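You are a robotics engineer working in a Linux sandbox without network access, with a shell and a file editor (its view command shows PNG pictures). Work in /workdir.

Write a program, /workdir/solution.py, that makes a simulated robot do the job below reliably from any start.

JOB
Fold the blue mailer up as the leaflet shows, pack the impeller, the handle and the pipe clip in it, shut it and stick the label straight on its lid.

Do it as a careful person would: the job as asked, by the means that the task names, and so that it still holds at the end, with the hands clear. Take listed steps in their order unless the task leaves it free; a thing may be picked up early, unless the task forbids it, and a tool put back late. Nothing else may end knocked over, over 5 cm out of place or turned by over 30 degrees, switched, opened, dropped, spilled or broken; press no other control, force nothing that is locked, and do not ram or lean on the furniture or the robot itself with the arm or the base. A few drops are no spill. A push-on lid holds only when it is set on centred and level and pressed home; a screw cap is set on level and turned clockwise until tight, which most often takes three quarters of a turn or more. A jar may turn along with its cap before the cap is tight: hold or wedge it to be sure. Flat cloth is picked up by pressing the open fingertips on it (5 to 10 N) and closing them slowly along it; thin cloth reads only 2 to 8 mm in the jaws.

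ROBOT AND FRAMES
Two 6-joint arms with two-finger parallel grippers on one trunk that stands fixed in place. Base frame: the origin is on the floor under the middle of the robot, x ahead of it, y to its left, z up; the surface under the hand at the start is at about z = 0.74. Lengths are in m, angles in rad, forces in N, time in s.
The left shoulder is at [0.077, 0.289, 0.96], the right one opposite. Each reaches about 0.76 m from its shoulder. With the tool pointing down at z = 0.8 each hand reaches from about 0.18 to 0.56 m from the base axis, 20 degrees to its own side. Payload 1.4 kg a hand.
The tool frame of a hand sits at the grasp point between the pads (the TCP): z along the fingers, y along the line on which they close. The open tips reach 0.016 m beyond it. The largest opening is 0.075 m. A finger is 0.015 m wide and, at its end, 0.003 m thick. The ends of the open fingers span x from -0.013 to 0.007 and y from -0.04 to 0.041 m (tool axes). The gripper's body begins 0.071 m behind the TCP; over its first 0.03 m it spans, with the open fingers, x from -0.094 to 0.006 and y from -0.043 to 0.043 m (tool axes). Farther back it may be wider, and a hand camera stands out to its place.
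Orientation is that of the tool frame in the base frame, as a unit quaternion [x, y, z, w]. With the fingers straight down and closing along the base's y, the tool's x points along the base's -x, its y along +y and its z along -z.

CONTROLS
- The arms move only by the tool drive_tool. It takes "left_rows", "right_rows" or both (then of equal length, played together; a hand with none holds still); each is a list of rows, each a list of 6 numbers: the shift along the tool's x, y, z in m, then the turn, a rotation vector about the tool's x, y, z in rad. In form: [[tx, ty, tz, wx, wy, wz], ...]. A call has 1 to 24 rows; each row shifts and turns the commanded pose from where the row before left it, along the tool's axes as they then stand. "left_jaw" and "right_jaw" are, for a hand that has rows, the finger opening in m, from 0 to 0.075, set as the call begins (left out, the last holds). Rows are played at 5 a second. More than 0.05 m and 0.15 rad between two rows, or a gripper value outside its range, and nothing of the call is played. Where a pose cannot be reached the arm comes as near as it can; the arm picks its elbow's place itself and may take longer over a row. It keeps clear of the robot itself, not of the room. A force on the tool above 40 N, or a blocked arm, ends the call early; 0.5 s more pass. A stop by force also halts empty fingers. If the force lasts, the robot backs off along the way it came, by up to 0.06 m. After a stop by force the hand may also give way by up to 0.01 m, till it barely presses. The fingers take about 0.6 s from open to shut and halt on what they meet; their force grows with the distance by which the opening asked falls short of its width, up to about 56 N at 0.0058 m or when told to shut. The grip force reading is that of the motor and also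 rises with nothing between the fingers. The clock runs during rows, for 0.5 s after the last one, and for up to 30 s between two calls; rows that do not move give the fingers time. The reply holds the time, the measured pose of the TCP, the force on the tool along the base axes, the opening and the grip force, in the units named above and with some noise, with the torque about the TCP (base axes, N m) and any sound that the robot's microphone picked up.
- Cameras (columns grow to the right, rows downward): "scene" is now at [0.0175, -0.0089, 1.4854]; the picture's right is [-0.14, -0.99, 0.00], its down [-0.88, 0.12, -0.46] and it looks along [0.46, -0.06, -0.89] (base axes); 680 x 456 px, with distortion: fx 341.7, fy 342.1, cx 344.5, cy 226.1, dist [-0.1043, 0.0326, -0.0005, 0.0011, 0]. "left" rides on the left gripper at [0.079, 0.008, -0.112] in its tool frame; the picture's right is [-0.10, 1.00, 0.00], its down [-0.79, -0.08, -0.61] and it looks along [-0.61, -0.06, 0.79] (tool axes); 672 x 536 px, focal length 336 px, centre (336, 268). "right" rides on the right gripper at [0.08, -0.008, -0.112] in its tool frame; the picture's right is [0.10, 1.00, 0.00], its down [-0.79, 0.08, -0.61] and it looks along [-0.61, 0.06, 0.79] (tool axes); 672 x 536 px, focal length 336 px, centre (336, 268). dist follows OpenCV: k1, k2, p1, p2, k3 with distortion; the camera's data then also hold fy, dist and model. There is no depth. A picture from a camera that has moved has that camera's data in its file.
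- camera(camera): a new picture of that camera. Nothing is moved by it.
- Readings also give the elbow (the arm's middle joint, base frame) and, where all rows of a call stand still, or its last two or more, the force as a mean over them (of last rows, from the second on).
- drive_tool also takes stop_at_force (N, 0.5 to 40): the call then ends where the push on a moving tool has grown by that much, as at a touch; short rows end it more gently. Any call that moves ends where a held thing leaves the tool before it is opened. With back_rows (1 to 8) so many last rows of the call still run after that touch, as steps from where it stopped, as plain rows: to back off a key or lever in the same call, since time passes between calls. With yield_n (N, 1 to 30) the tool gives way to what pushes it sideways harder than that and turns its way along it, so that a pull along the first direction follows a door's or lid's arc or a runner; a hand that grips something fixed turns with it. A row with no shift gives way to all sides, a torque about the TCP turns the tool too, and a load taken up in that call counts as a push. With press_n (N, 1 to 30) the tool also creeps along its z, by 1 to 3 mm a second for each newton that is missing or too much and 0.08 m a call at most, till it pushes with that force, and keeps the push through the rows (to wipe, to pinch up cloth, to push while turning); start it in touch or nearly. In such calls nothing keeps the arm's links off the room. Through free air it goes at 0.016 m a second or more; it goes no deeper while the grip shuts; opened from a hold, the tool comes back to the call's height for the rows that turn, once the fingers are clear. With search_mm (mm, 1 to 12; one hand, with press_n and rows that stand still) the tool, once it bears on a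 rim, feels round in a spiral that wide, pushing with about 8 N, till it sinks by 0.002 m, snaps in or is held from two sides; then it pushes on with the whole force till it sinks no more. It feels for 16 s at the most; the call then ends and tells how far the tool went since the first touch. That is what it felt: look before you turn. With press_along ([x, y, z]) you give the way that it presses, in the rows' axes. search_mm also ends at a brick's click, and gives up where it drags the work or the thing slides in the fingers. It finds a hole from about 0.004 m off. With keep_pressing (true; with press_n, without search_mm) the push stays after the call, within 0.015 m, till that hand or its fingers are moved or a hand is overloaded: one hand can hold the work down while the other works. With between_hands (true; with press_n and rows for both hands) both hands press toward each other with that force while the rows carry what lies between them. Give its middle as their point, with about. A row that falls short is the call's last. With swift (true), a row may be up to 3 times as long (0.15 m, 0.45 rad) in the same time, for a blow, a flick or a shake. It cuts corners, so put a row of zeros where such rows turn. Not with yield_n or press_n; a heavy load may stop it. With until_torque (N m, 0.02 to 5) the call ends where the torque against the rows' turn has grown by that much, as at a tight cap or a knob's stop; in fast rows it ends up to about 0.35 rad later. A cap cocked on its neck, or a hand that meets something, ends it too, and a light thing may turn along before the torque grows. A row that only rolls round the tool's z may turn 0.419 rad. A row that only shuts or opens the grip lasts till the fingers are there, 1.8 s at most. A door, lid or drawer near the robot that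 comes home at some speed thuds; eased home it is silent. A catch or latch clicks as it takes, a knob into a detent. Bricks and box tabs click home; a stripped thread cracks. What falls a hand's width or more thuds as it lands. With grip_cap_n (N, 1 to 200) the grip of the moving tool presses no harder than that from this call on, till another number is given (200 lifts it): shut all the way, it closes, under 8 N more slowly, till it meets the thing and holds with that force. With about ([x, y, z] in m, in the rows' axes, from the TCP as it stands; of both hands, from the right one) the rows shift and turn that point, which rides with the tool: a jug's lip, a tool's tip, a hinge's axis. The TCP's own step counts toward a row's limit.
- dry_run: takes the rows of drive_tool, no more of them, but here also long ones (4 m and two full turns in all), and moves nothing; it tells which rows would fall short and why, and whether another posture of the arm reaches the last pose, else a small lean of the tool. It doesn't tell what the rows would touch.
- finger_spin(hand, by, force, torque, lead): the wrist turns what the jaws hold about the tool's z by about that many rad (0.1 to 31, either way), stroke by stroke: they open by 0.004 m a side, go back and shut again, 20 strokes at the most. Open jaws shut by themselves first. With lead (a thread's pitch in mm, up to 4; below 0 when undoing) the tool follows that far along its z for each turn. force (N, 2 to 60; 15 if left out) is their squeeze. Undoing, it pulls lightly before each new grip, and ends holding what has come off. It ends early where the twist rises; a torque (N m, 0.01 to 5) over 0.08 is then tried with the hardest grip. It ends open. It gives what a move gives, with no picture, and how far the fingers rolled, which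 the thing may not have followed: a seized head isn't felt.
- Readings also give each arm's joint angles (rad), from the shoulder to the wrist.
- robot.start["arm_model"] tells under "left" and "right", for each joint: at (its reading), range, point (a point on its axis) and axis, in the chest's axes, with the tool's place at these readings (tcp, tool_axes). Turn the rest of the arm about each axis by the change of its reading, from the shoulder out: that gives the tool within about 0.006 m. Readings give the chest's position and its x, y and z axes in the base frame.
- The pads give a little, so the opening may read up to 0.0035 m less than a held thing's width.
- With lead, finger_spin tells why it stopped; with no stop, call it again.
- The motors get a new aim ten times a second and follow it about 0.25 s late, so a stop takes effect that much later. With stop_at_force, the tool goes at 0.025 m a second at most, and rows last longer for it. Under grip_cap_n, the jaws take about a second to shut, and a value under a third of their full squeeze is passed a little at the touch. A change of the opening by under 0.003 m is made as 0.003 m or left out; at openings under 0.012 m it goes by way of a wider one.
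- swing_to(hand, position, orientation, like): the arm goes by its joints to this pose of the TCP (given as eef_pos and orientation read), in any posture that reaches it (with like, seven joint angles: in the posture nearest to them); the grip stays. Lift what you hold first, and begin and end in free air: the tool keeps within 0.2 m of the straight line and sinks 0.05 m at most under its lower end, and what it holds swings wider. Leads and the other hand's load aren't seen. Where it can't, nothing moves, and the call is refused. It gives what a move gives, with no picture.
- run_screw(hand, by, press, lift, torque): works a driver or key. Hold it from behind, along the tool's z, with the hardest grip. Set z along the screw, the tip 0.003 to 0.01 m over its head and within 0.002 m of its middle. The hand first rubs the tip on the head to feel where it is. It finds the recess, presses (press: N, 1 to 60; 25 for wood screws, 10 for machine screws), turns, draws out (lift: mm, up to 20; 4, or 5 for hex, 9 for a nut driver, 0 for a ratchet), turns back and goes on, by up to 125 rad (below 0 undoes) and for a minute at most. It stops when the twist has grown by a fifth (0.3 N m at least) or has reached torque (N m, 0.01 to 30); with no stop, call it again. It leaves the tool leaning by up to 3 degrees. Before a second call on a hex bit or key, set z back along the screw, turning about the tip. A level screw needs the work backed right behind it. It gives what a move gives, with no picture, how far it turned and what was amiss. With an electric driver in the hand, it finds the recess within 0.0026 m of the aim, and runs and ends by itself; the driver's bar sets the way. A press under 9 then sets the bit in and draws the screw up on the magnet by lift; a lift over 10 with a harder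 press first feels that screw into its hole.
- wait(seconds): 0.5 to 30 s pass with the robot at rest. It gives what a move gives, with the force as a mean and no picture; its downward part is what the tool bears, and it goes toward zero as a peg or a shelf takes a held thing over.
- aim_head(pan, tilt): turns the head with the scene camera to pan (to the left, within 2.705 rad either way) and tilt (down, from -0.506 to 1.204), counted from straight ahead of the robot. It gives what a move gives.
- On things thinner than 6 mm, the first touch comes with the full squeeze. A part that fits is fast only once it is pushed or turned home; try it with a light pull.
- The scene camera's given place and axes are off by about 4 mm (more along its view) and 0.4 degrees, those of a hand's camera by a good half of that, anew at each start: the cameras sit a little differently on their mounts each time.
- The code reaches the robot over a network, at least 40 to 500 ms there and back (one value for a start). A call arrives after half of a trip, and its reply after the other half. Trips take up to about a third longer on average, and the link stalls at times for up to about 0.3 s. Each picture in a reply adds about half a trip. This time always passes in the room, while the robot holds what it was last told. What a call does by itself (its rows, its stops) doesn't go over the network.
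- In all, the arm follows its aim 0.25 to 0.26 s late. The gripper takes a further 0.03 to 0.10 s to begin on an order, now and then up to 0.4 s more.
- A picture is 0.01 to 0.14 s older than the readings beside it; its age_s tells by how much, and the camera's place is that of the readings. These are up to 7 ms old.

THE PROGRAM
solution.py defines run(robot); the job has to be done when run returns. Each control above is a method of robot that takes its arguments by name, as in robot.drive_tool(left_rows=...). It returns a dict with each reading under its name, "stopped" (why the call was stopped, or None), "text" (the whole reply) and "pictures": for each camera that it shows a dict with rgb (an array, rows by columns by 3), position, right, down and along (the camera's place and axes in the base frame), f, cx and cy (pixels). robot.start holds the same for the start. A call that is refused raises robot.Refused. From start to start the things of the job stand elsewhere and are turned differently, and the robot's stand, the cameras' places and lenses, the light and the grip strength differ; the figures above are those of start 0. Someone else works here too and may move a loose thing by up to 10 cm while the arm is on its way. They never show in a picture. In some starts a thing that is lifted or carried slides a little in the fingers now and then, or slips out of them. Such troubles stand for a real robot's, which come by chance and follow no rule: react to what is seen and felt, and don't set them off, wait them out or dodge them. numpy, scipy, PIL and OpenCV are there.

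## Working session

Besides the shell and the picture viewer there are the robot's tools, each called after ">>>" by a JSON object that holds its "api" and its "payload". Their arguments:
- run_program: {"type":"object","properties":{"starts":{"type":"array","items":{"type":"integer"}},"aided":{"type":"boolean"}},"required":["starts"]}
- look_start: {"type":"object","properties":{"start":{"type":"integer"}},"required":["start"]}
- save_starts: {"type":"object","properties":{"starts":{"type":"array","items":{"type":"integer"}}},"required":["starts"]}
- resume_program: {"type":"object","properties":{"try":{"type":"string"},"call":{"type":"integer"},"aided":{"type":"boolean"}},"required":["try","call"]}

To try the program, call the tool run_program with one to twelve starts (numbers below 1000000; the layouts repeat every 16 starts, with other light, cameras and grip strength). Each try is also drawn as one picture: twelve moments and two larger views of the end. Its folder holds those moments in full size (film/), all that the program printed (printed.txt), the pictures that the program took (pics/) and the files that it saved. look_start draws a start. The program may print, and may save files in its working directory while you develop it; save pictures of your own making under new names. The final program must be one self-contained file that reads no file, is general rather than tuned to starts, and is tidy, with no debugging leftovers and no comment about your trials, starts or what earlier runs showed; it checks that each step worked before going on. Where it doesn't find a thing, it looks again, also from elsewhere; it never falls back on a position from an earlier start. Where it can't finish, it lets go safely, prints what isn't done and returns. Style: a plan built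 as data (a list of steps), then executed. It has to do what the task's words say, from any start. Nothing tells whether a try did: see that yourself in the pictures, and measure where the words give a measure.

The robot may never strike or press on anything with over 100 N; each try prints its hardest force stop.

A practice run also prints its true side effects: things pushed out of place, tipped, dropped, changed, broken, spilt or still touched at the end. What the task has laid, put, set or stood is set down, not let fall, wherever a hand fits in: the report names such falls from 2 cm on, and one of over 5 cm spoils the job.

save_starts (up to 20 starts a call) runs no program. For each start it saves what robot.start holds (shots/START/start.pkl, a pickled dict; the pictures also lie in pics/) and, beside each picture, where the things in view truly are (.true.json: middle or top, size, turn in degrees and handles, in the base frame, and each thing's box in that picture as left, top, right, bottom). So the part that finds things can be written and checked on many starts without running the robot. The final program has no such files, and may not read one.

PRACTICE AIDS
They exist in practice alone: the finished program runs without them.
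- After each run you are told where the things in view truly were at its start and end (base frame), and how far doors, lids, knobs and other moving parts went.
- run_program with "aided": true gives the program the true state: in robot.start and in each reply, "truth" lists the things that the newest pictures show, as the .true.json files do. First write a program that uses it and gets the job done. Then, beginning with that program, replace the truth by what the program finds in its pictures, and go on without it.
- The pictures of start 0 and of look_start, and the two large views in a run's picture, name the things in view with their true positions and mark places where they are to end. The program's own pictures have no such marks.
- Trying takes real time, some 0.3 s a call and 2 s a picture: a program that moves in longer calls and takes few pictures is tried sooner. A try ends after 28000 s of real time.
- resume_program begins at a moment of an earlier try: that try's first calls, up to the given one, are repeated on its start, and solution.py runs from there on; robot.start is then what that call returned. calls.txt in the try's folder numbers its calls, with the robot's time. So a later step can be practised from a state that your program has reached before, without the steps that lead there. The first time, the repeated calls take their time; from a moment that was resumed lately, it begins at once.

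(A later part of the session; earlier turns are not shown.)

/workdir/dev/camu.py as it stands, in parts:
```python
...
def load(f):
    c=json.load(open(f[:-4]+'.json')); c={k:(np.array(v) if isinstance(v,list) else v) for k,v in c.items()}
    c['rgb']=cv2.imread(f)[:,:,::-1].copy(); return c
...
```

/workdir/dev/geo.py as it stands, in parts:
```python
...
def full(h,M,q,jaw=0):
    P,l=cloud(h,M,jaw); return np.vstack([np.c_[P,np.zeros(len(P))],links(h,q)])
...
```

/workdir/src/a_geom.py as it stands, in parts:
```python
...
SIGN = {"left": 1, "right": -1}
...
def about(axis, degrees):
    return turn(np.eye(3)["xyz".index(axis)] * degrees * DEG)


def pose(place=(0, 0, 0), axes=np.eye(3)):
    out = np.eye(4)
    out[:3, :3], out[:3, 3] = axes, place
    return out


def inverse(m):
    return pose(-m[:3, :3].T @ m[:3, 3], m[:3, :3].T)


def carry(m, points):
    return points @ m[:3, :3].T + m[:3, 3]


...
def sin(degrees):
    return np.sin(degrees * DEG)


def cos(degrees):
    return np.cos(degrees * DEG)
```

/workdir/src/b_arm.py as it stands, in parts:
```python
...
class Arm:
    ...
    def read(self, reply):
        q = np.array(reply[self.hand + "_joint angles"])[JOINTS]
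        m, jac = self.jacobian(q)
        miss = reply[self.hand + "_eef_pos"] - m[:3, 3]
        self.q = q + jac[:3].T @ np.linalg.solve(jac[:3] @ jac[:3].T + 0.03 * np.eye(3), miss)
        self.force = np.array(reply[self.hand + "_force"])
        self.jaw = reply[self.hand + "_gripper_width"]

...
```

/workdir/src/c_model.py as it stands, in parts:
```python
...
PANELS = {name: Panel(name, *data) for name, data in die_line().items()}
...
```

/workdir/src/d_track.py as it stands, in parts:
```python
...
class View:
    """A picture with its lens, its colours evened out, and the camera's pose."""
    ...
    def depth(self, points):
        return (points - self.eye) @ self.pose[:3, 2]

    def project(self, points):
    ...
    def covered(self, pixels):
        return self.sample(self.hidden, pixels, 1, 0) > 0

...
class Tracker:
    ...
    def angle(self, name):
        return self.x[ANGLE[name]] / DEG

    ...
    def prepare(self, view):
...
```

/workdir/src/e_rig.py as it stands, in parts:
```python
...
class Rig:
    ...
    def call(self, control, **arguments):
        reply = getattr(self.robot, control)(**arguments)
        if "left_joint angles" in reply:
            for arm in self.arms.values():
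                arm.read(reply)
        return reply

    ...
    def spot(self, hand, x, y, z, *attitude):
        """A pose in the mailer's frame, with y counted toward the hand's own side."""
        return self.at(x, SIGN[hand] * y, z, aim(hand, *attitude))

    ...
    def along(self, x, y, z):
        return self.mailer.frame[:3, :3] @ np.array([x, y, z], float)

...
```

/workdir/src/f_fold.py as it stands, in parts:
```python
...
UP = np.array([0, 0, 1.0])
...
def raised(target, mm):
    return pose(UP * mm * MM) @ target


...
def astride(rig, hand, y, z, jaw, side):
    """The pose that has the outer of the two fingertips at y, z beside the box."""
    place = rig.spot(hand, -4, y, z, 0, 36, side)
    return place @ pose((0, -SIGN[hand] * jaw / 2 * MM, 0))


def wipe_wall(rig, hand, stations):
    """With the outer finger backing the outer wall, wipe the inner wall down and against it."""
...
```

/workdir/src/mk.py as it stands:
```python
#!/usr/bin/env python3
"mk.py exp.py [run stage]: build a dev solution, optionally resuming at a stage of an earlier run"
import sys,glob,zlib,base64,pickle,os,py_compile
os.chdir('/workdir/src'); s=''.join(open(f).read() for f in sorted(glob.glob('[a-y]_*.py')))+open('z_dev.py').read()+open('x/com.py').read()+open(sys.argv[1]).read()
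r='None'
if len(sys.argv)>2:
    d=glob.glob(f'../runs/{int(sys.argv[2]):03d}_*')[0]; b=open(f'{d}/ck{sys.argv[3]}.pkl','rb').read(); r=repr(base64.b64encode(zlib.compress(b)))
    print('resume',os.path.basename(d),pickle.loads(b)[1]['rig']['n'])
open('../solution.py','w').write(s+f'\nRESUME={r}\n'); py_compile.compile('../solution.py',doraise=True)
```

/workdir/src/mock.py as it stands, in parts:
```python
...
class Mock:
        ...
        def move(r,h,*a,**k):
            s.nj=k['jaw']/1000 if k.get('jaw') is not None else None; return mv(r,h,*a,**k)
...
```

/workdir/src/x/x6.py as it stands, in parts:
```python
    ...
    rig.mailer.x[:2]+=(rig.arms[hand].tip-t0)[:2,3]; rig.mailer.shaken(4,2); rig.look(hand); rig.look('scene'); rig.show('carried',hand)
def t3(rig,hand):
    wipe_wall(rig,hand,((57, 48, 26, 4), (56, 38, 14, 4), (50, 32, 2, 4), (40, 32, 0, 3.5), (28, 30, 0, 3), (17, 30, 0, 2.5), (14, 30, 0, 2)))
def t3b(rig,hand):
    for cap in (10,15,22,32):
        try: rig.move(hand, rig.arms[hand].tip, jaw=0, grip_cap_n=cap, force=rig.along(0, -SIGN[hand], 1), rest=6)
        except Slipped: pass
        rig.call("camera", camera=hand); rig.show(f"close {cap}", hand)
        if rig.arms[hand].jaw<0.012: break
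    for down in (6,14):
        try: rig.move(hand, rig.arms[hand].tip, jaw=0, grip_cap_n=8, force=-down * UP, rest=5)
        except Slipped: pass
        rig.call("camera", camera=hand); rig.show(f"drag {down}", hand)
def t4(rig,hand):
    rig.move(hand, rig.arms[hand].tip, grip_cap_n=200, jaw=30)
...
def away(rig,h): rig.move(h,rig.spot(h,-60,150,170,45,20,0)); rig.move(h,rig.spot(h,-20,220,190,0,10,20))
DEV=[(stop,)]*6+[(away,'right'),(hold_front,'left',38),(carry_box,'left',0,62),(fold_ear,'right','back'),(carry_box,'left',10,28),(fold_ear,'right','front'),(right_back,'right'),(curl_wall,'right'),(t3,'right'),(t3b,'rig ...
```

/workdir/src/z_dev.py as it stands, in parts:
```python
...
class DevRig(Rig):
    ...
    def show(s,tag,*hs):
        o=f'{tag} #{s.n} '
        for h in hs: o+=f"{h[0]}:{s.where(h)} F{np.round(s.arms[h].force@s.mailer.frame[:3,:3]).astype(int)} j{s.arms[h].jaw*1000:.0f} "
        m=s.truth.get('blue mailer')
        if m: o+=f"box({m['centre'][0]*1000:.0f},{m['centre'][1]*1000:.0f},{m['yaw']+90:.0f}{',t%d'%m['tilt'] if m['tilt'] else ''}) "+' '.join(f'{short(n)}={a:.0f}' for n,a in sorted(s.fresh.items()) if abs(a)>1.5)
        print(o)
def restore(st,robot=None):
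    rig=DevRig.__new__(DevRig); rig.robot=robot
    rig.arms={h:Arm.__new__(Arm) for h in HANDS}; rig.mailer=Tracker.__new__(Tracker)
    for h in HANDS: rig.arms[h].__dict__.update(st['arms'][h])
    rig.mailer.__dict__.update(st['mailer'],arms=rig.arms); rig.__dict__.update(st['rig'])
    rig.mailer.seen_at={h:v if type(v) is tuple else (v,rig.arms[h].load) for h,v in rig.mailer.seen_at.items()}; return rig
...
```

View /tmp/m.png

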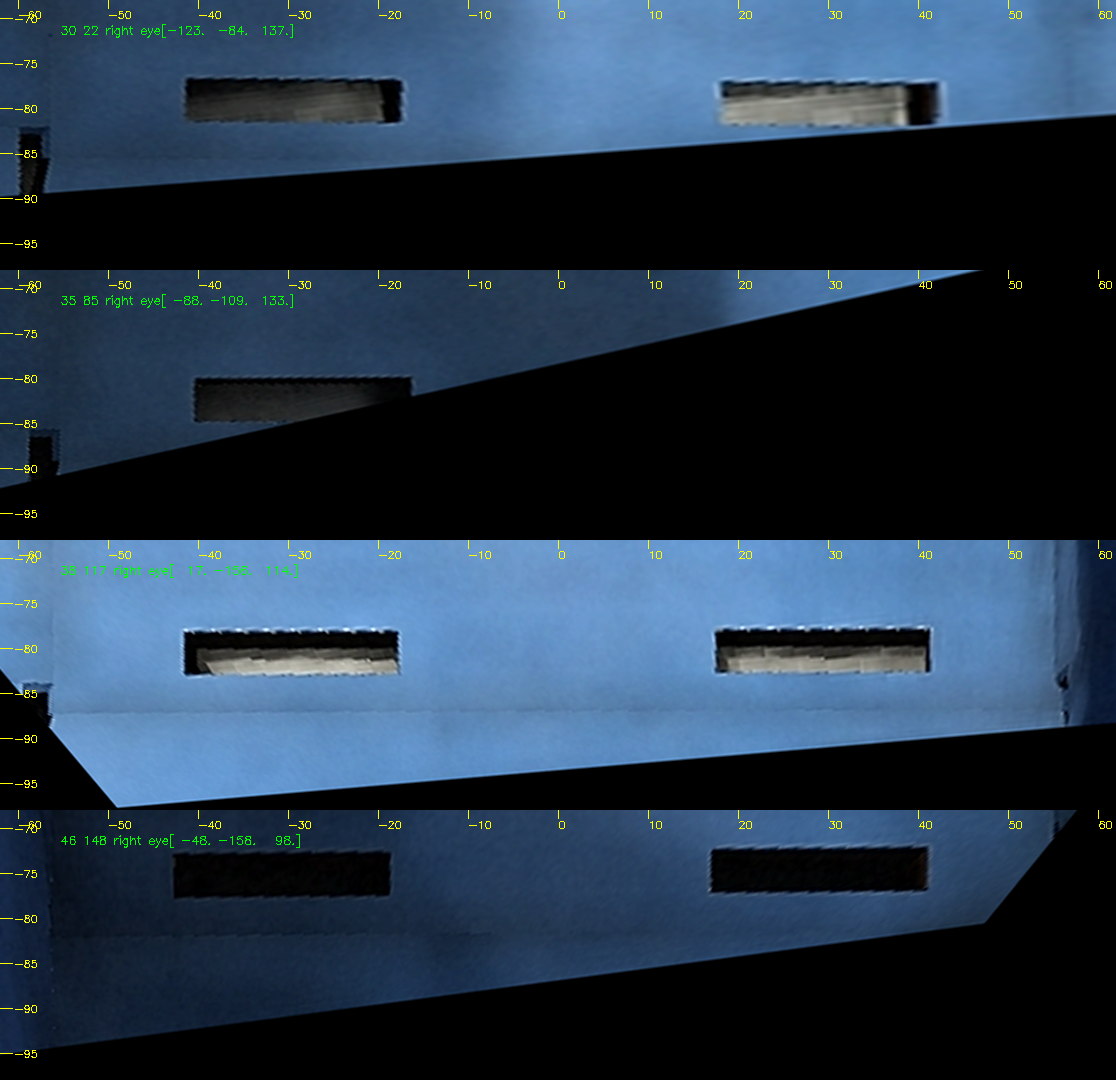

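```bash
cd /workdir; python3 - <<'E'
import sys,glob,pickle,numpy as np
sys.path.insert(0,'/workdir'); import solution as S
L=[]
for f in sorted(glob.glob('/workdir/runs/0[345]*/look*.pkl')):
    c,pic,st,fr=pickle.load(open(f,'rb'))
    if c=='scene': continue
    k=S.restore(st).mailer; v=S.View(c,pic); k.prepare(v)
    for s,h in((1,'left'),(-1,'right')):
        if abs(k.angle(h+' outer'))>3: continue
        P=S.carry(k.frame,np.array([[29,s*229,3],[-29,s*229,3]])/1e3); p=v.project(P); e=S.carry(S.inverse(k.frame),v.eye)*1e3
        ok=(~v.covered(p))&(v.depth(P)>0.03); d=np.linalg.norm(P-v.eye,axis=1)
        if ok.any(): L.append((d[ok].min(),f[14:17],f[-7:-4],c,s,ok,np.round(e)))
for l in sorted(L,key=lambda l:l[0])[:8]: print(l)
E
python3 - <<'E'
import cv2,numpy as np,glob
fs=sorted(glob.glob('/workdir/runs/053_start11/pics/*right.png')); print([f[-13:] for f in fs])
E
```

```text
(np.float64(0.07213518028144489), '046', '152', 'left', 1, array([ True, False]), array([  5., 262.,  62.]))
(np.float64(0.10636116316266414), '052', '159', 'right', -1, array([ True, False]), array([  -8., -263.,   97.]))
(np.float64(0.10935262129718036), '047', '152', 'left', 1, array([ True, False]), array([ -9., 264.,  99.]))
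(np.float64(0.13772738042233196), '052', '172', 'right', -1, array([ True, False]), array([ -78., -193.,   82.]))
(np.float64(0.13876158215509174), '047', '174', 'left', 1, array([ True, False]), array([-78., 195.,  85.]))
(np.float64(0.1500733762703328), '052', '176', 'right', -1, array([ True,  True]), array([-122., -320.,   78.]))
(np.float64(0.15306798221072399), '044', '088', 'right', -1, array([ True,  True]), array([ -89., -199.,  141.]))
(np.float64(0.16262204686913245), '053', '207', 'right', -1, array([ True,  True]), array([-107., -345.,   86.]))
['225_right.png', '241_right.png', '254_right.png', '259_right.png', '264_right.png', '266_right.png', '268_right.png', '270_right.png', '273_right.png', '275_right.png', '277_right.png', '279_right.png', '284_right.png']
```

```bash
cd /workdir/src; ./rect.py -62 62 216 240 3 9 46:152 47:152; cp /tmp/m.png /tmp/a.png; ./rect.py -62 62 -240 -216 3 9 52:176 44:88; python3 -c "
import cv2,numpy as np
a=np.vstack([cv2.imread('/tmp/a.png'),cv2.imread('/tmp/m.png')]); cv2.imwrite('/tmp/m.png',a)"
```

```text
(no output)
```

View /tmp/m.png

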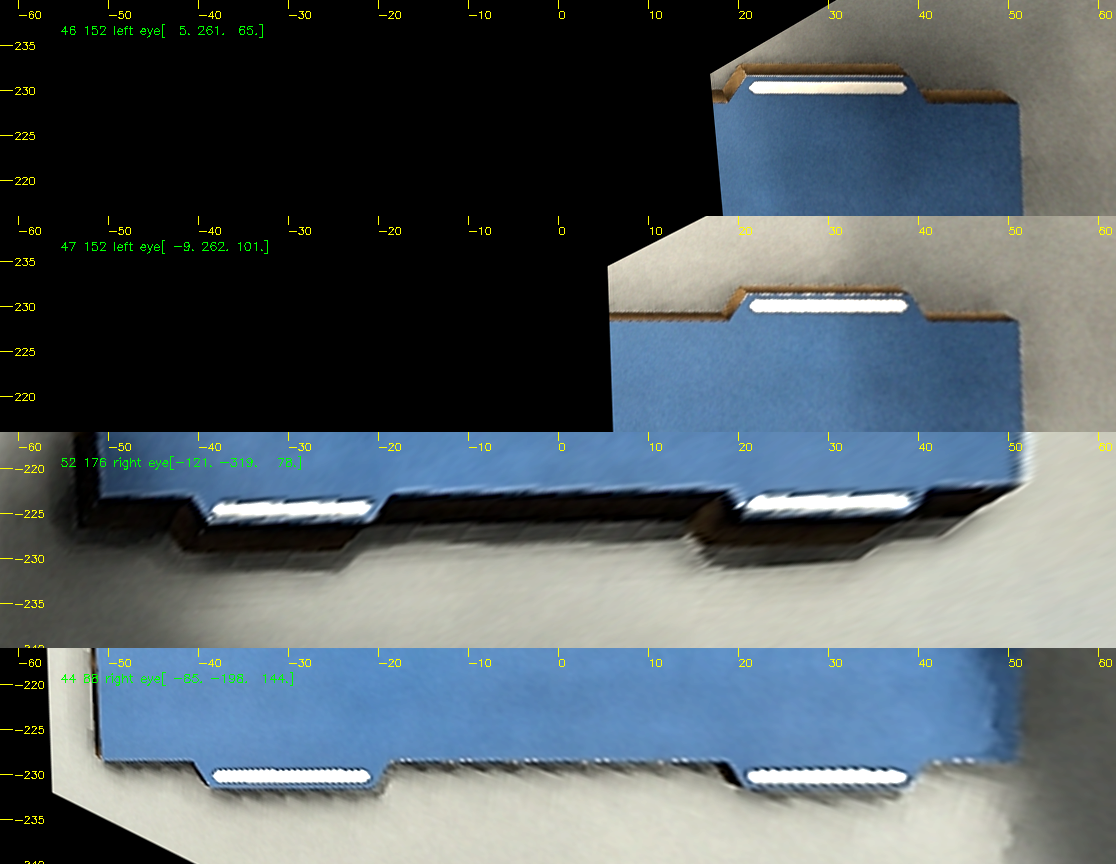

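```bash
cd /workdir/src; python3 - <<'E'
s=open('f_fold.py').read()
s=s.replace("place = rig.spot(hand, -4, y, z, 0, 36, side)","place = rig.spot(hand, np.interp(z, [20, 55], [20, -4]), y, z, 0, np.interp(z, [20, 55], [43, 36]), side)")
open('f_fold.py','w').write(s)
s=open('x/x6.py').read()
a=s.index('def t3(');b=s.index('def t4')
s=s[:a]+'''def t3(rig,hand):
    wipe_wall(rig,hand,((57, 48, 26, 4), (56, 38, 14, 4), (50, 34, 2, 4), (40, 32, 0, 3.5), (28, 30, 0, 3), (20, 30, 0, 2.5), (19, 30, 0, 2)))
def t3b(rig,hand):
    for cap in (24,32):
        try: rig.move(hand, rig.arms[hand].tip, jaw=0, grip_cap_n=cap, force=rig.along(0, -SIGN[hand], 1), rest=9)
        except Slipped: pass
        rig.call("camera", camera=hand); rig.show(f"close {cap}", hand)
        if rig.arms[hand].jaw<0.012: break
    for down in (3,10,16,22):
        try: rig.move(hand, raised(rig.arms[hand].tip,-2), jaw=0, grip_cap_n=4, force=-down * UP, rest=5)
        except Slipped: pass
        rig.call("camera", camera=hand); rig.show(f"drag {down}", hand)
'''+s[b:]
s=s.replace("(t5,'right'),","")
open('x/x6.py','w').write(s)
E
./mk.py x/x6.py 53 14 && python3 mock.py 11
```

```text
resume 053_start11 214
== 14 t3 right @214 r:cross -20@220-226(6,-75,40) r:right back ear -0@224-226(20,-76,20)
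== 15 t3b right @228 r:right front ear -1@228-236(20,-76,19) r:right back ear -3@228-236(20,-76,11) r:cross -20@228-236(20,-76,19)
== 16 t4 right @238 r:right front ear 2@238-238(20,-76,11) r:right back ear -0@238-238(20,-76,11) r:cross -20@238-238(20,-76,11)
== 17 stop @242
```

>>> {"api": "resume_program", "payload": {"try": "053_start11", "call": 214, "aided": true}}

```text
start 11: the program ran to its end; ended at 479 s after 29 calls; force stops 0; side effects: wp mailer front is still touched; picture: runs/057_start11/film.png
truly, at the start (base frame, m): blue mailer middle [0.256, 0.042, 0.741], turned -98.0 degrees; impeller middle [0.341, 0.363, 0.748], turned -130.0 degrees; blue mailer inside top [0.26, 0.042, 0.743], turned -98.0 degrees; handle middle [0.527, 0.298, 0.748], turned 97.0 degrees; pipe clip middle [0.423, 0.427, 0.748], turned 170.0 degrees; label middle [0.232, -0.3, 0.815], turned -119.0 degrees; label feeder middle [0.264, -0.319, 0.777], turned -119.0 degrees; blue mailer right lid wing middle [0.419, -0.084, 0.741], turned to 0.0 degrees (shut 90.0, open 0.0); blue mailer right inner wall middle [0.228, -0.152, 0.741], turned to 0.0 degrees (shut 90.0, open 0.0); blue mailer right back ear middle [0.329, -0.079, 0.741], turned to 0.0 degrees (shut 90.0, open 0.0); blue mailer right wall top middle [0.234, -0.116, 0.741], turned to 0.0 degrees (shut 90.0, open 0.0); blue mailer right outer wall middle [0.239, -0.079, 0.741], turned to -0.0 degrees (shut 90.0, open 0.0); blue mailer lid middle [0.434, 0.017, 0.741], turned to -0.0 degrees (shut 90.0, open 0.0); blue mailer tuck flap middle [0.518, 0.006, 0.741], turned to -0.0 degrees (shut 90.0, open 0.0); blue mailer back wall middle [0.346, 0.03, 0.741], turned to -0.0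 degrees (shut 90.0, open 0.0); blue mailer left inner wall middle [0.283, 0.237, 0.741], turned to 0.0 degrees (shut 90.0, open 0.0)
truly, at the end (base frame, m): blue mailer middle [0.409, 0.108, 0.742], turned -94.0 degrees; impeller middle [0.341, 0.363, 0.748], turned -130.0 degrees; blue mailer inside top [0.413, 0.108, 0.743], turned -94.0 degrees; pipe clip middle [0.423, 0.427, 0.748], turned 170.0 degrees; label middle [0.232, -0.3, 0.815], turned -119.0 degrees; blue mailer front wall middle [0.353, 0.113, 0.775], turned to 89.9 degrees (shut 90.0, open 0.0); blue mailer left front ear middle [0.362, 0.222, 0.774], turned to 0.0 degrees (shut 90.0, open 0.0); blue mailer left outer wall middle [0.419, 0.23, 0.742], turned to 0.6 degrees (shut 90.0, open 0.0); blue mailer right lid wing middle [0.458, 0.002, 0.864], turned to 1.5 degrees (shut 90.0, open 0.0); blue mailer right wall top middle [0.403, 0.023, 0.81], turned to 81.8 degrees (shut 90.0, open 0.0); blue mailer back wall middle [0.467, 0.104, 0.776], turned to 87.8 degrees (shut 90.0, open 0.0); blue mailer left back ear middle [0.478, 0.213, 0.774], turned to -5.3 degrees (shut 90.0, open 0.0); blue mailer right outer wall middle [0.403, 0.02, 0.776], turned to 89.6 degrees (shut 90.0, open 0.0); blue mailer left wall top middle [0.422, 0.268, 0.743], turned to 1.2 degrees (shut 90.0, open 0.0); blue mailer right front ear middle [0.372, 0.026, 0.774], turned to 89.5 degrees (shut 90.0, open 0.0); blue mailer left lid wing middle [0.465, 0.205, 0.864], turned to 21.6 degrees (shut 90.0, open 0.0)
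truly, parts that move: blue mailer right lid wing turns from 90 (shut) to 0 (open) degrees: 0 at the start, 0 to 1.5 on the way, 1.5 at the end; blue mailer right inner wall turns from 90 (shut) to 0 (open) degrees: 0 at the start, 0 to 110 on the way, 97.5 at the end; blue mailer right back ear turns from 90 (shut) to 0 (open) degrees: 0 at the start, 0 to 90.1 on the way, 89.5 at the end; blue mailer right wall top turns from 90 (shut) to 0 (open) degrees: 0 at the start, 0 to 91.1 on the way, 81.8 at the end; blue mailer right outer wall turns from 90 (shut) to 0 (open) degrees: -0 at the start, -0 to 90.4 on the way, 89.6 at the end; blue mailer lid turns from 90 (shut) to 0 (open) degrees: -0 at the start, -0 to 4.5 on the way, 4.5 at the end; blue mailer tuck flap turns from 90 (shut) to 0 (open) degrees: -0 at the start, -0 to -0 on the way, -0 at the end; blue mailer back wall turns from 90 (shut) to 0 (open) degrees: -0 at the start, -0 to 87.8 on the way, 87.8 at the end
== 14 t3 right @214 t=438.4
stroke 57 48 [ 1.2 -0.1 -3.6] #216 r:[ -6.  -59.8  73.5] F[-1 -5  3] j48 box(408,105,-5) back=82 front=90 rbe=90 rfe=90 ri=14 ro=90 rt=66
stroke 56 38 [ 2.1 -0.2 -6.1] #218 r:[ -5.5 -61.1  64.8] F[-3 -7  5] j39 box(408,106,-5) back=82 front=90 rbe=90 rfe=90 ri=31 ro=90 rt=75
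  !! 219 stopped in row 6 (right hand): the held thing left the tool; the commanded pose is now the measured one ['stopped in row 6 (right hand): the held thing left the tool; the commanded pose is now the measured one']
stroke 40 32 [ 2.5 -0.3 -5.8] #221 r:[  5.6 -63.   39.5] F[-3 -6  5] j31 box(409,107,-5) back=84 front=90 rbe=90 rfe=90 ri=59 ro=90 rt=89
stroke 28 30 [ 3.8 -0.4 -4.2] #223 r:[ 12.3 -64.1  25.3] F[ 0 -2  5] j29 box(410,107,-5) back=84 front=89 lid=4 rbe=90 rfe=90 ri=68 ro=90 rt=91
stroke 20 30 [ 5.1 -0.5 -2.8] #225 r:[ 17.9 -65.5  17.7] F[-2 -1  5] j29 box(410,107,-5) back=84 front=89 rbe=90 rfe=90 ri=70 ro=90 rt=91
stroke 19 30 [ 6.1 -0.6 -2.2] #227 r:[ 18.3 -65.6  17.9] F[-3 -4  3] j29 box(411,107,-5) back=84 front=89 rbe=90 rfe=90 ri=70 ro=90 rt=91
== 15 t3b right @227 t=454.0
close 24 #229 r:[ 16.7 -65.1  20.9] F[ 3 -1  0] j21 box(411,108,-5,t1) back=84 front=90 rbe=90 rfe=90 ri=88 ro=90 rt=80
close 32 #231 r:[ 17.1 -69.4  22.3] F[ 2  0 -2] j9 box(411,110,-5,t1) back=84 front=91 rbe=90 rfe=90 ri=110 ro=90 rt=70
drag 3 #233 r:[ 18.  -72.   20.9] F[2 4 3] j9 box(411,109,-5,t1) back=84 front=91 rbe=90 rfe=90 ri=110 ro=90 rt=70
drag 10 #235 r:[ 16.3 -72.4  17.7] F[ 1  2 12] j9 box(411,109,-5,t1) back=84 front=91 rbe=90 rfe=90 ri=107 ro=90 rt=73
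drag 16 #237 r:[ 12.6 -72.4  12.7] F[ 2  2 18] j10 box(410,110,-4) back=84 front=90 rbe=90 rfe=90 ri=100 ro=90 rt=80
  !! 238 None ['heard: click, click']
drag 22 #239 r:[ 11.2 -73.5  10.4] F[ 1  3 24] j10 box(410,110,-4) back=87 front=90 rbe=90 rfe=90 ri=100 ro=90 rt=81
== 16 t4 right @239 t=470.1
left #243 r:[  -5.9 -164.1  121.1] F[ 2  2 -2] j75 box(409,108,-4) back=88 front=90 lbe=-5 lw=22 rfe=90 ro=90 rt=82
== 17 stop @243 t=478.4
```

```bash
cd /workdir
cat > dev/lay.py <<'E'
import json,glob,numpy as np,cv2
def layout(n):
    t={}
    for f in glob.glob(f'/workdir/shots/{n}/pics/*.true.json'):
        j=json.load(open(f)); t.update({x['name']:x for x in(j if isinstance(j,list) else j['things'])})
    return t
def rectc(c,size,yaw):
    a=np.radians(yaw); R=np.array([[np.cos(a),-np.sin(a)],[np.sin(a),np.cos(a)]])
    return np.array(c[:2])+np.array([(-1,-1),(1,-1),(1,1),(-1,1)])*np.array(size[:2])/2@R.T
def feeder(t):
    l=t['label']; a=np.radians(l['yaw']+90); c=np.array(l['centre'][:2])+0.0375*np.array([np.cos(a),np.sin(a)])
    return c,l['yaw']+90
if __name__=='__main__':
    import sys; sys.path.insert(0,'/workdir'); import solution as S
    g=[]
    for n in range(16):
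        t=layout(n); c,y=feeder(t); F=rectc(c,(0.12,0.118),y); print(n,np.round(c*1e3),y,'edge',round(F[:,1].max()*1e3),'at x',round(F[F[:,1].argmax(),0]*1e3),[ (k,t[k]['size']) for k in ('label','label feeder','impeller','handle','pipe clip') if n==11])
        im=np.full((260,400,3),255,np.uint8); f=lambda P:np.int32(np.c_[200-np.array(P)[:,1]*340,290-np.array(P)[:,0]*340])
        for v in np.arange(-0.5,0.8,0.1): cv2.polylines(im,[f([(v,-1),(v,1)]),f([(-1,v),(1,v)])],False,(225,225,225) if abs(v-0.4)>0.01 and abs(v)>0.01 else (150,150,150))
        cv2.fillPoly(im,[f(F)],(60,60,60))
        for k,col in(('label',(200,200,200)),('impeller',(0,120,255)),('handle',(0,220,220)),('pipe clip',(160,160,160))): cv2.fillPoly(im,[f(rectc(t[k]['centre'],t[k]['size'],t[k]['yaw']))],col)
        m=t['blue mailer']; Fm=S.pose((*m['centre'][:2],0),S.about('z',m['yaw']+90))
        for p in S.PANELS.values(): cv2.polylines(im,[f(S.carry(Fm,p.corners))],True,(200,80,0))
        cv2.putText(im,str(n),(3,15),0,0.5,(0,0,0)); g.append(im)
    cv2.imwrite('/tmp/m.png',np.vstack([np.hstack(g[i:i+4]) for i in range(0,16,4)]))
E
python3 dev/lay.py
```

```text
0 [ 552. -474.] 23.0 edge -397 at x 584 []
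1 [ 555. -324.] -9.0 edge -256 at x 505 []
2 [ 309. -376.] -7.0 edge -310 at x 257 []
3 [ 618. -506.] 36.0 edge -423 at x 632 []
4 [ 380. -391.] -3.0 edge -329 at x 324 []
5 [ 494. -352.] 32.0 edge -270 at x 513 []
6 [ 413. -437.] -35.0 edge -354 at x 397 []
7 [ 510. -343.] 23.0 edge -266 at x 542 []
8 [ 363. -502.] 25.0 edge -423 at x 392 []
9 [ 435. -249.] -20.0 edge -173 at x 399 []
10 [ 513. -436.] 37.0 edge -353 at x 525 []
11 [ 265. -318.] -29.0 edge -237 at x 241 [('label', [0.1, 0.091, 0.0]), ('label feeder', [0.12, 0.118, 0.075]), ('impeller', [0.053, 0.053, 0.016]), ('handle', [0.095, 0.03, 0.016]), ('pipe clip', [0.054, 0.04, 0.016])]
12 [ 457. -378.] -8.0 edge -311 at x 406 []
13 [ 573. -400.] 7.0 edge -335 at x 626 []
14 [ 469. -372.] 8.0 edge -305 at x 520 []
15 [ 426. -290.] 8.0 edge -223 at x 477 []
```

View /tmp/m.png

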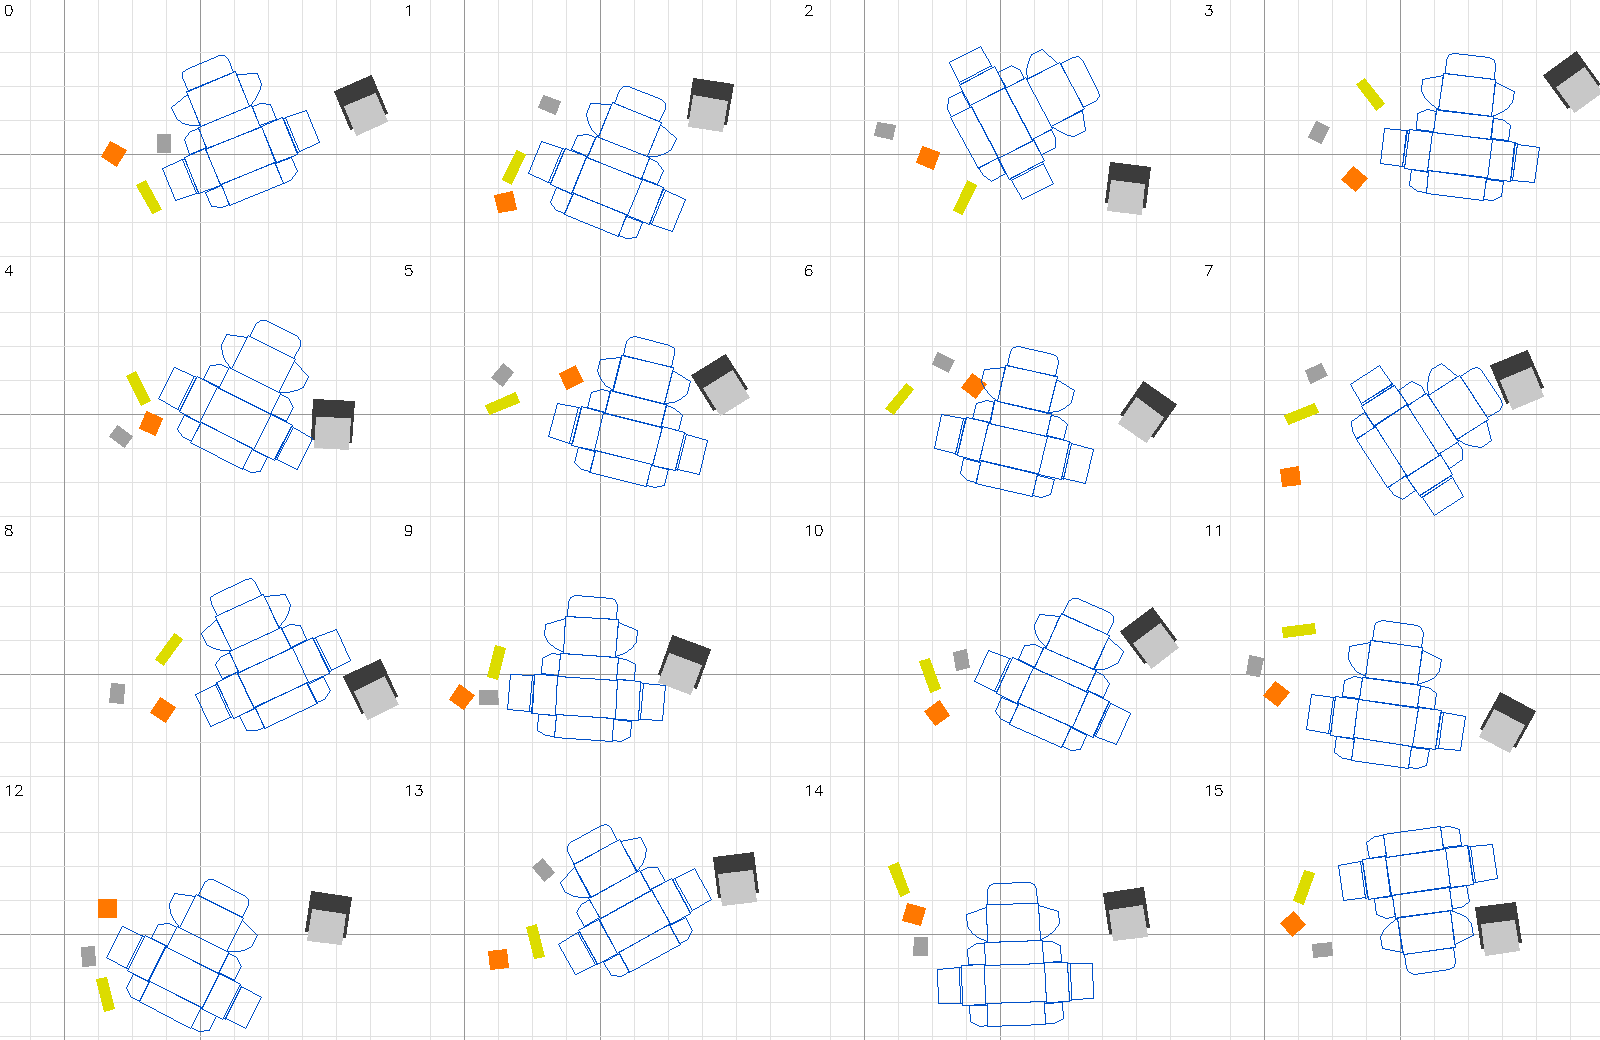

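```bash
cd /workdir; ls; wc -l src/*.py x/*.py; cat src/a_geom.py src/b_arm.py
```

```text
__pycache__
dev
pics
runs
shots
solution.py
src
start0
   78 src/a_geom.py
  126 src/b_arm.py
   93 src/c_model.py
  246 src/d_track.py
   94 src/e_rig.py
  351 src/f_fold.py
    9 src/mk.py
   60 src/mock.py
   16 src/rect.py
   19 src/sh.py
   66 src/z_dev.py
 1158 total
"""Fold the blue mailer, pack the three parts, shut it and stick the label on its lid."""
import cv2
import numpy as np
from scipy.ndimage import map_coordinates
from scipy.spatial.transform import Rotation

DEG = np.pi / 180
MM = 0.001
TABLE = 0.74
HANDS = ("left", "right")
SIGN = {"left": 1, "right": -1}
OTHER = {"left": "right", "right": "left"}


class Trouble(Exception):
    """A step did not go as it should."""


class Slipped(Trouble):
    """Something left the fingers during a move."""


# ---------------------------------------------------------------- poses

def turn(vector):
    return cv2.Rodrigues(np.array(vector, float))[0]


def turn_of(matrix):
    return Rotation.from_matrix(matrix[:3, :3]).as_rotvec()


def about(axis, degrees):
    return turn(np.eye(3)["xyz".index(axis)] * degrees * DEG)


def pose(place=(0, 0, 0), axes=np.eye(3)):
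    out = np.eye(4)
    out[:3, :3], out[:3, 3] = axes, place
    return out


def inverse(m):
    return pose(-m[:3, :3].T @ m[:3, 3], m[:3, :3].T)


def carry(m, points):
    return points @ m[:3, :3].T + m[:3, 3]


def pivot(point, vector):
    return pose(point, turn(vector)) @ pose(-point)


def aim(hand, heading=0, lean=0, side=0):
    """Tool axes, mirrored for the left hand. At zero the fingers point down and close along y.

    heading turns the hand inward, lean points the fingers along the heading, side points them
    across it (inward at heading 0). Degrees."""
    s = -SIGN[hand]
    return about("z", s * heading) @ about("x", s * side) @ about("y", -lean) @ np.diag([-1.0, 1, -1])


def between(a, b, step, swing):
    """Poses from a (left out) to b, at most step metres and swing radians apart."""
    shift, spin = b[:3, 3] - a[:3, 3], turn_of(a[:3, :3].T @ b[:3, :3])
    n = int(max(1, np.ceil(np.linalg.norm(shift) / step), np.ceil(np.linalg.norm(spin) / swing)))
    return [pose(a[:3, 3] + shift * k / n, a[:3, :3] @ turn(spin * k / n)) for k in range(1, n + 1)]


def sin(degrees):
    return np.sin(degrees * DEG)


def cos(degrees):
    return np.cos(degrees * DEG)


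# ---------------------------------------------------------------- arms

JOINTS = [0, 1, 3, 4, 5, 6]
CHEST = np.array([0, 0, 0.96])
TIP = pose((0.002, 0, 0.016))
STIFFNESS = np.array([80, 80, 80, 10, 10, 10.0])
LAG_UP = np.array([5.7, 15, 12, 8, 9.5, 11.5]) * 1e-3
LAG_DOWN = np.array([-5.7, -21, -14, -13, -10.5, -10.5]) * 1e-3
MOST_GIVE = 0.135
LEVER = np.array([0.35, 0.4, 0.4, 0.24, 0.18, 0.05])


class Arm:
    """Kinematics of one arm, and the commands that make up for its soft, rubbing joints."""

    def __init__(self, hand, start):
        model = start["arm_model"][hand]
        self.hand = hand
        self.home = np.array(model["at"])[JOINTS]
        self.limits = np.array(model["range"])[JOINTS]
        self.points = np.array(model["point"])[JOINTS] + CHEST
        self.axes = np.array(model["axis"])[JOINTS]
        self.axes /= np.linalg.norm(self.axes, axis=1)[:, None]
        u, _, v = np.linalg.svd(np.array(model["tool_axes"]).T)
        self.tool = pose(np.array(model["tcp"]) + CHEST, u @ v)
        self.offset = np.zeros(6)
        self.lag_up, self.lag_down = LAG_UP.copy(), LAG_DOWN.copy()
        self.read(start)
        self.resync()

    def resync(self):
        self.sent, self.wanted = self.q.copy(), self.q.copy()
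        self.way, self.load = np.zeros(6), np.zeros(6)

    def chain(self, q):
        """The TCP's pose, and a point and the axis of each joint."""
        m, points, axes = np.eye(4), [], []
        for point, axis, angle in zip(self.points, self.axes, q - self.home):
            points.append(carry(m, point))
            axes.append(m[:3, :3] @ axis)
            m = m @ pivot(point, axis * angle)
        return m @ self.tool, np.array(points), np.array(axes)

    def jacobian(self, q, at=np.eye(4)):
        m, points, axes = self.chain(q)
        m = m @ at
        return m, np.vstack([np.cross(axes, m[:3, 3] - points).T, axes.T])

    def read(self, reply):
        q = np.array(reply[self.hand + "_joint angles"])[JOINTS]
        m, jac = self.jacobian(q)
        miss = reply[self.hand + "_eef_pos"] - m[:3, 3]
        self.q = q + jac[:3].T @ np.linalg.solve(jac[:3] @ jac[:3].T + 0.03 * np.eye(3), miss)
        self.force = np.array(reply[self.hand + "_force"])
        self.jaw = reply[self.hand + "_gripper_width"]

    @property
    def tip(self):
        """Where the fingertips truly are."""
        return self.chain(self.q + self.offset)[0] @ TIP

    @property
    def goal(self):
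        """Where the fingertips were last meant to be."""
        return self.chain(self.wanted + self.offset)[0] @ TIP

    def solve(self, target, q):
        """Joint readings near q that put the fingertips at target, or None."""
        weight = np.array([1, 1, 1, 0.2, 0.2, 0.2])
        for _ in range(40):
            m, jac = self.jacobian(q + self.offset, TIP)
            miss = weight * np.r_[target[:3, 3] - m[:3, 3], turn_of(target[:3, :3] @ m[:3, :3].T)]
            if np.linalg.norm(miss) < 3e-5:
                return q
            jac = weight[:, None] * jac
            step = np.linalg.solve(jac.T @ jac + 1e-5 * np.eye(6), jac.T @ miss)
            q = np.clip(q + step * min(1, 0.4 / np.abs(step).max()), *(self.limits + [0.03, -0.03]).T)
        return None

    def commands(self, path, forces):
        """Joint commands that follow the path while the fingertips push with the given forces."""
        q, way, out = self.wanted, self.way, []
        for target, force in zip(path, forces):
            before, q = q, self.solve(target, q)
            if q is None:
                raise Trouble(f"the {self.hand} hand can't reach {np.round(target[:3, 3], 3)}")
            way = np.where(np.abs(q - before) > 4e-4, np.sign(q - before), way)
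            lag = (self.lag_up * (1 + way) + self.lag_down * (1 - way)) / 2
            jac = self.jacobian(q, TIP)[1][:3]
            load = jac.T @ force / STIFFNESS
            load /= max(1, np.linalg.norm(jac @ load) / MOST_GIVE)
            out.append(np.clip(q + lag + load, *(self.limits + [0.02, -0.02]).T))
        self.wanted, self.way, self.load = q, way, load
        return out

    def learn(self, before):
        """Note how far each joint trailed, and turn back those that ran too far."""
        lag, miss = self.sent - self.load - self.q, self.wanted - self.q
        slid = (miss * self.way > 0) | ((self.q - before) * self.way > 0.0015)
        up = np.clip(lag, LAG_UP - 0.012, LAG_UP + 0.015)
        down = np.clip(lag, LAG_DOWN - 0.015, LAG_DOWN + 0.012)
        self.lag_up = np.where(slid & (self.way > 0), up, self.lag_up)
        self.lag_down = np.where(slid & (self.way < 0), down, self.lag_down)
        self.way = np.where(np.abs(miss) * LEVER > 0.0004, np.sign(miss), self.way)

    def step(self, a, b):
        m = inverse(self.chain(a)[0]) @ self.chain(b)[0]
        return np.r_[m[:3, 3], turn_of(m)]

    def hulls(self):
        """Corner points of the convex parts of the hand and the arm."""
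        m, points, _ = self.chain(self.q + self.offset)
        parts = [[(x, s * (self.jaw / 2 + y), z) for z, xs, ys in FINGER for x in xs for y in ys] for s in (1, -1)]
        half = max(0.046, self.jaw / 2 + 0.026)
        parts.append([(x, y, z) for x in (-0.094, 0.01) for y in (-half, half) for z in (-0.1, -0.053)])
        parts = [carry(m, np.array(part)) for part in parts]
        ball = np.array([(x, y, z) for x in (-1, 1) for y in (-1, 1) for z in (-1, 1)]) * 0.033
        ends = [carry(m, np.array([-0.044, 0, -0.1])), *points[:0:-1]]
        parts += [np.vstack([a + ball, b + ball]) for a, b in zip(ends, ends[1:])]
        lens = carry(m, np.array([0.085, 0, -0.12]))
        return parts, np.vstack([lens + 0.7 * ball, ends[0] + 0.5 * ball])


FINGER = ((0.017, (-0.004, 0.008), (0, 0.004)), (-0.055, (-0.094, 0.009), (0, 0.025)))

wc: 'x/*.py': No such file or directory
```

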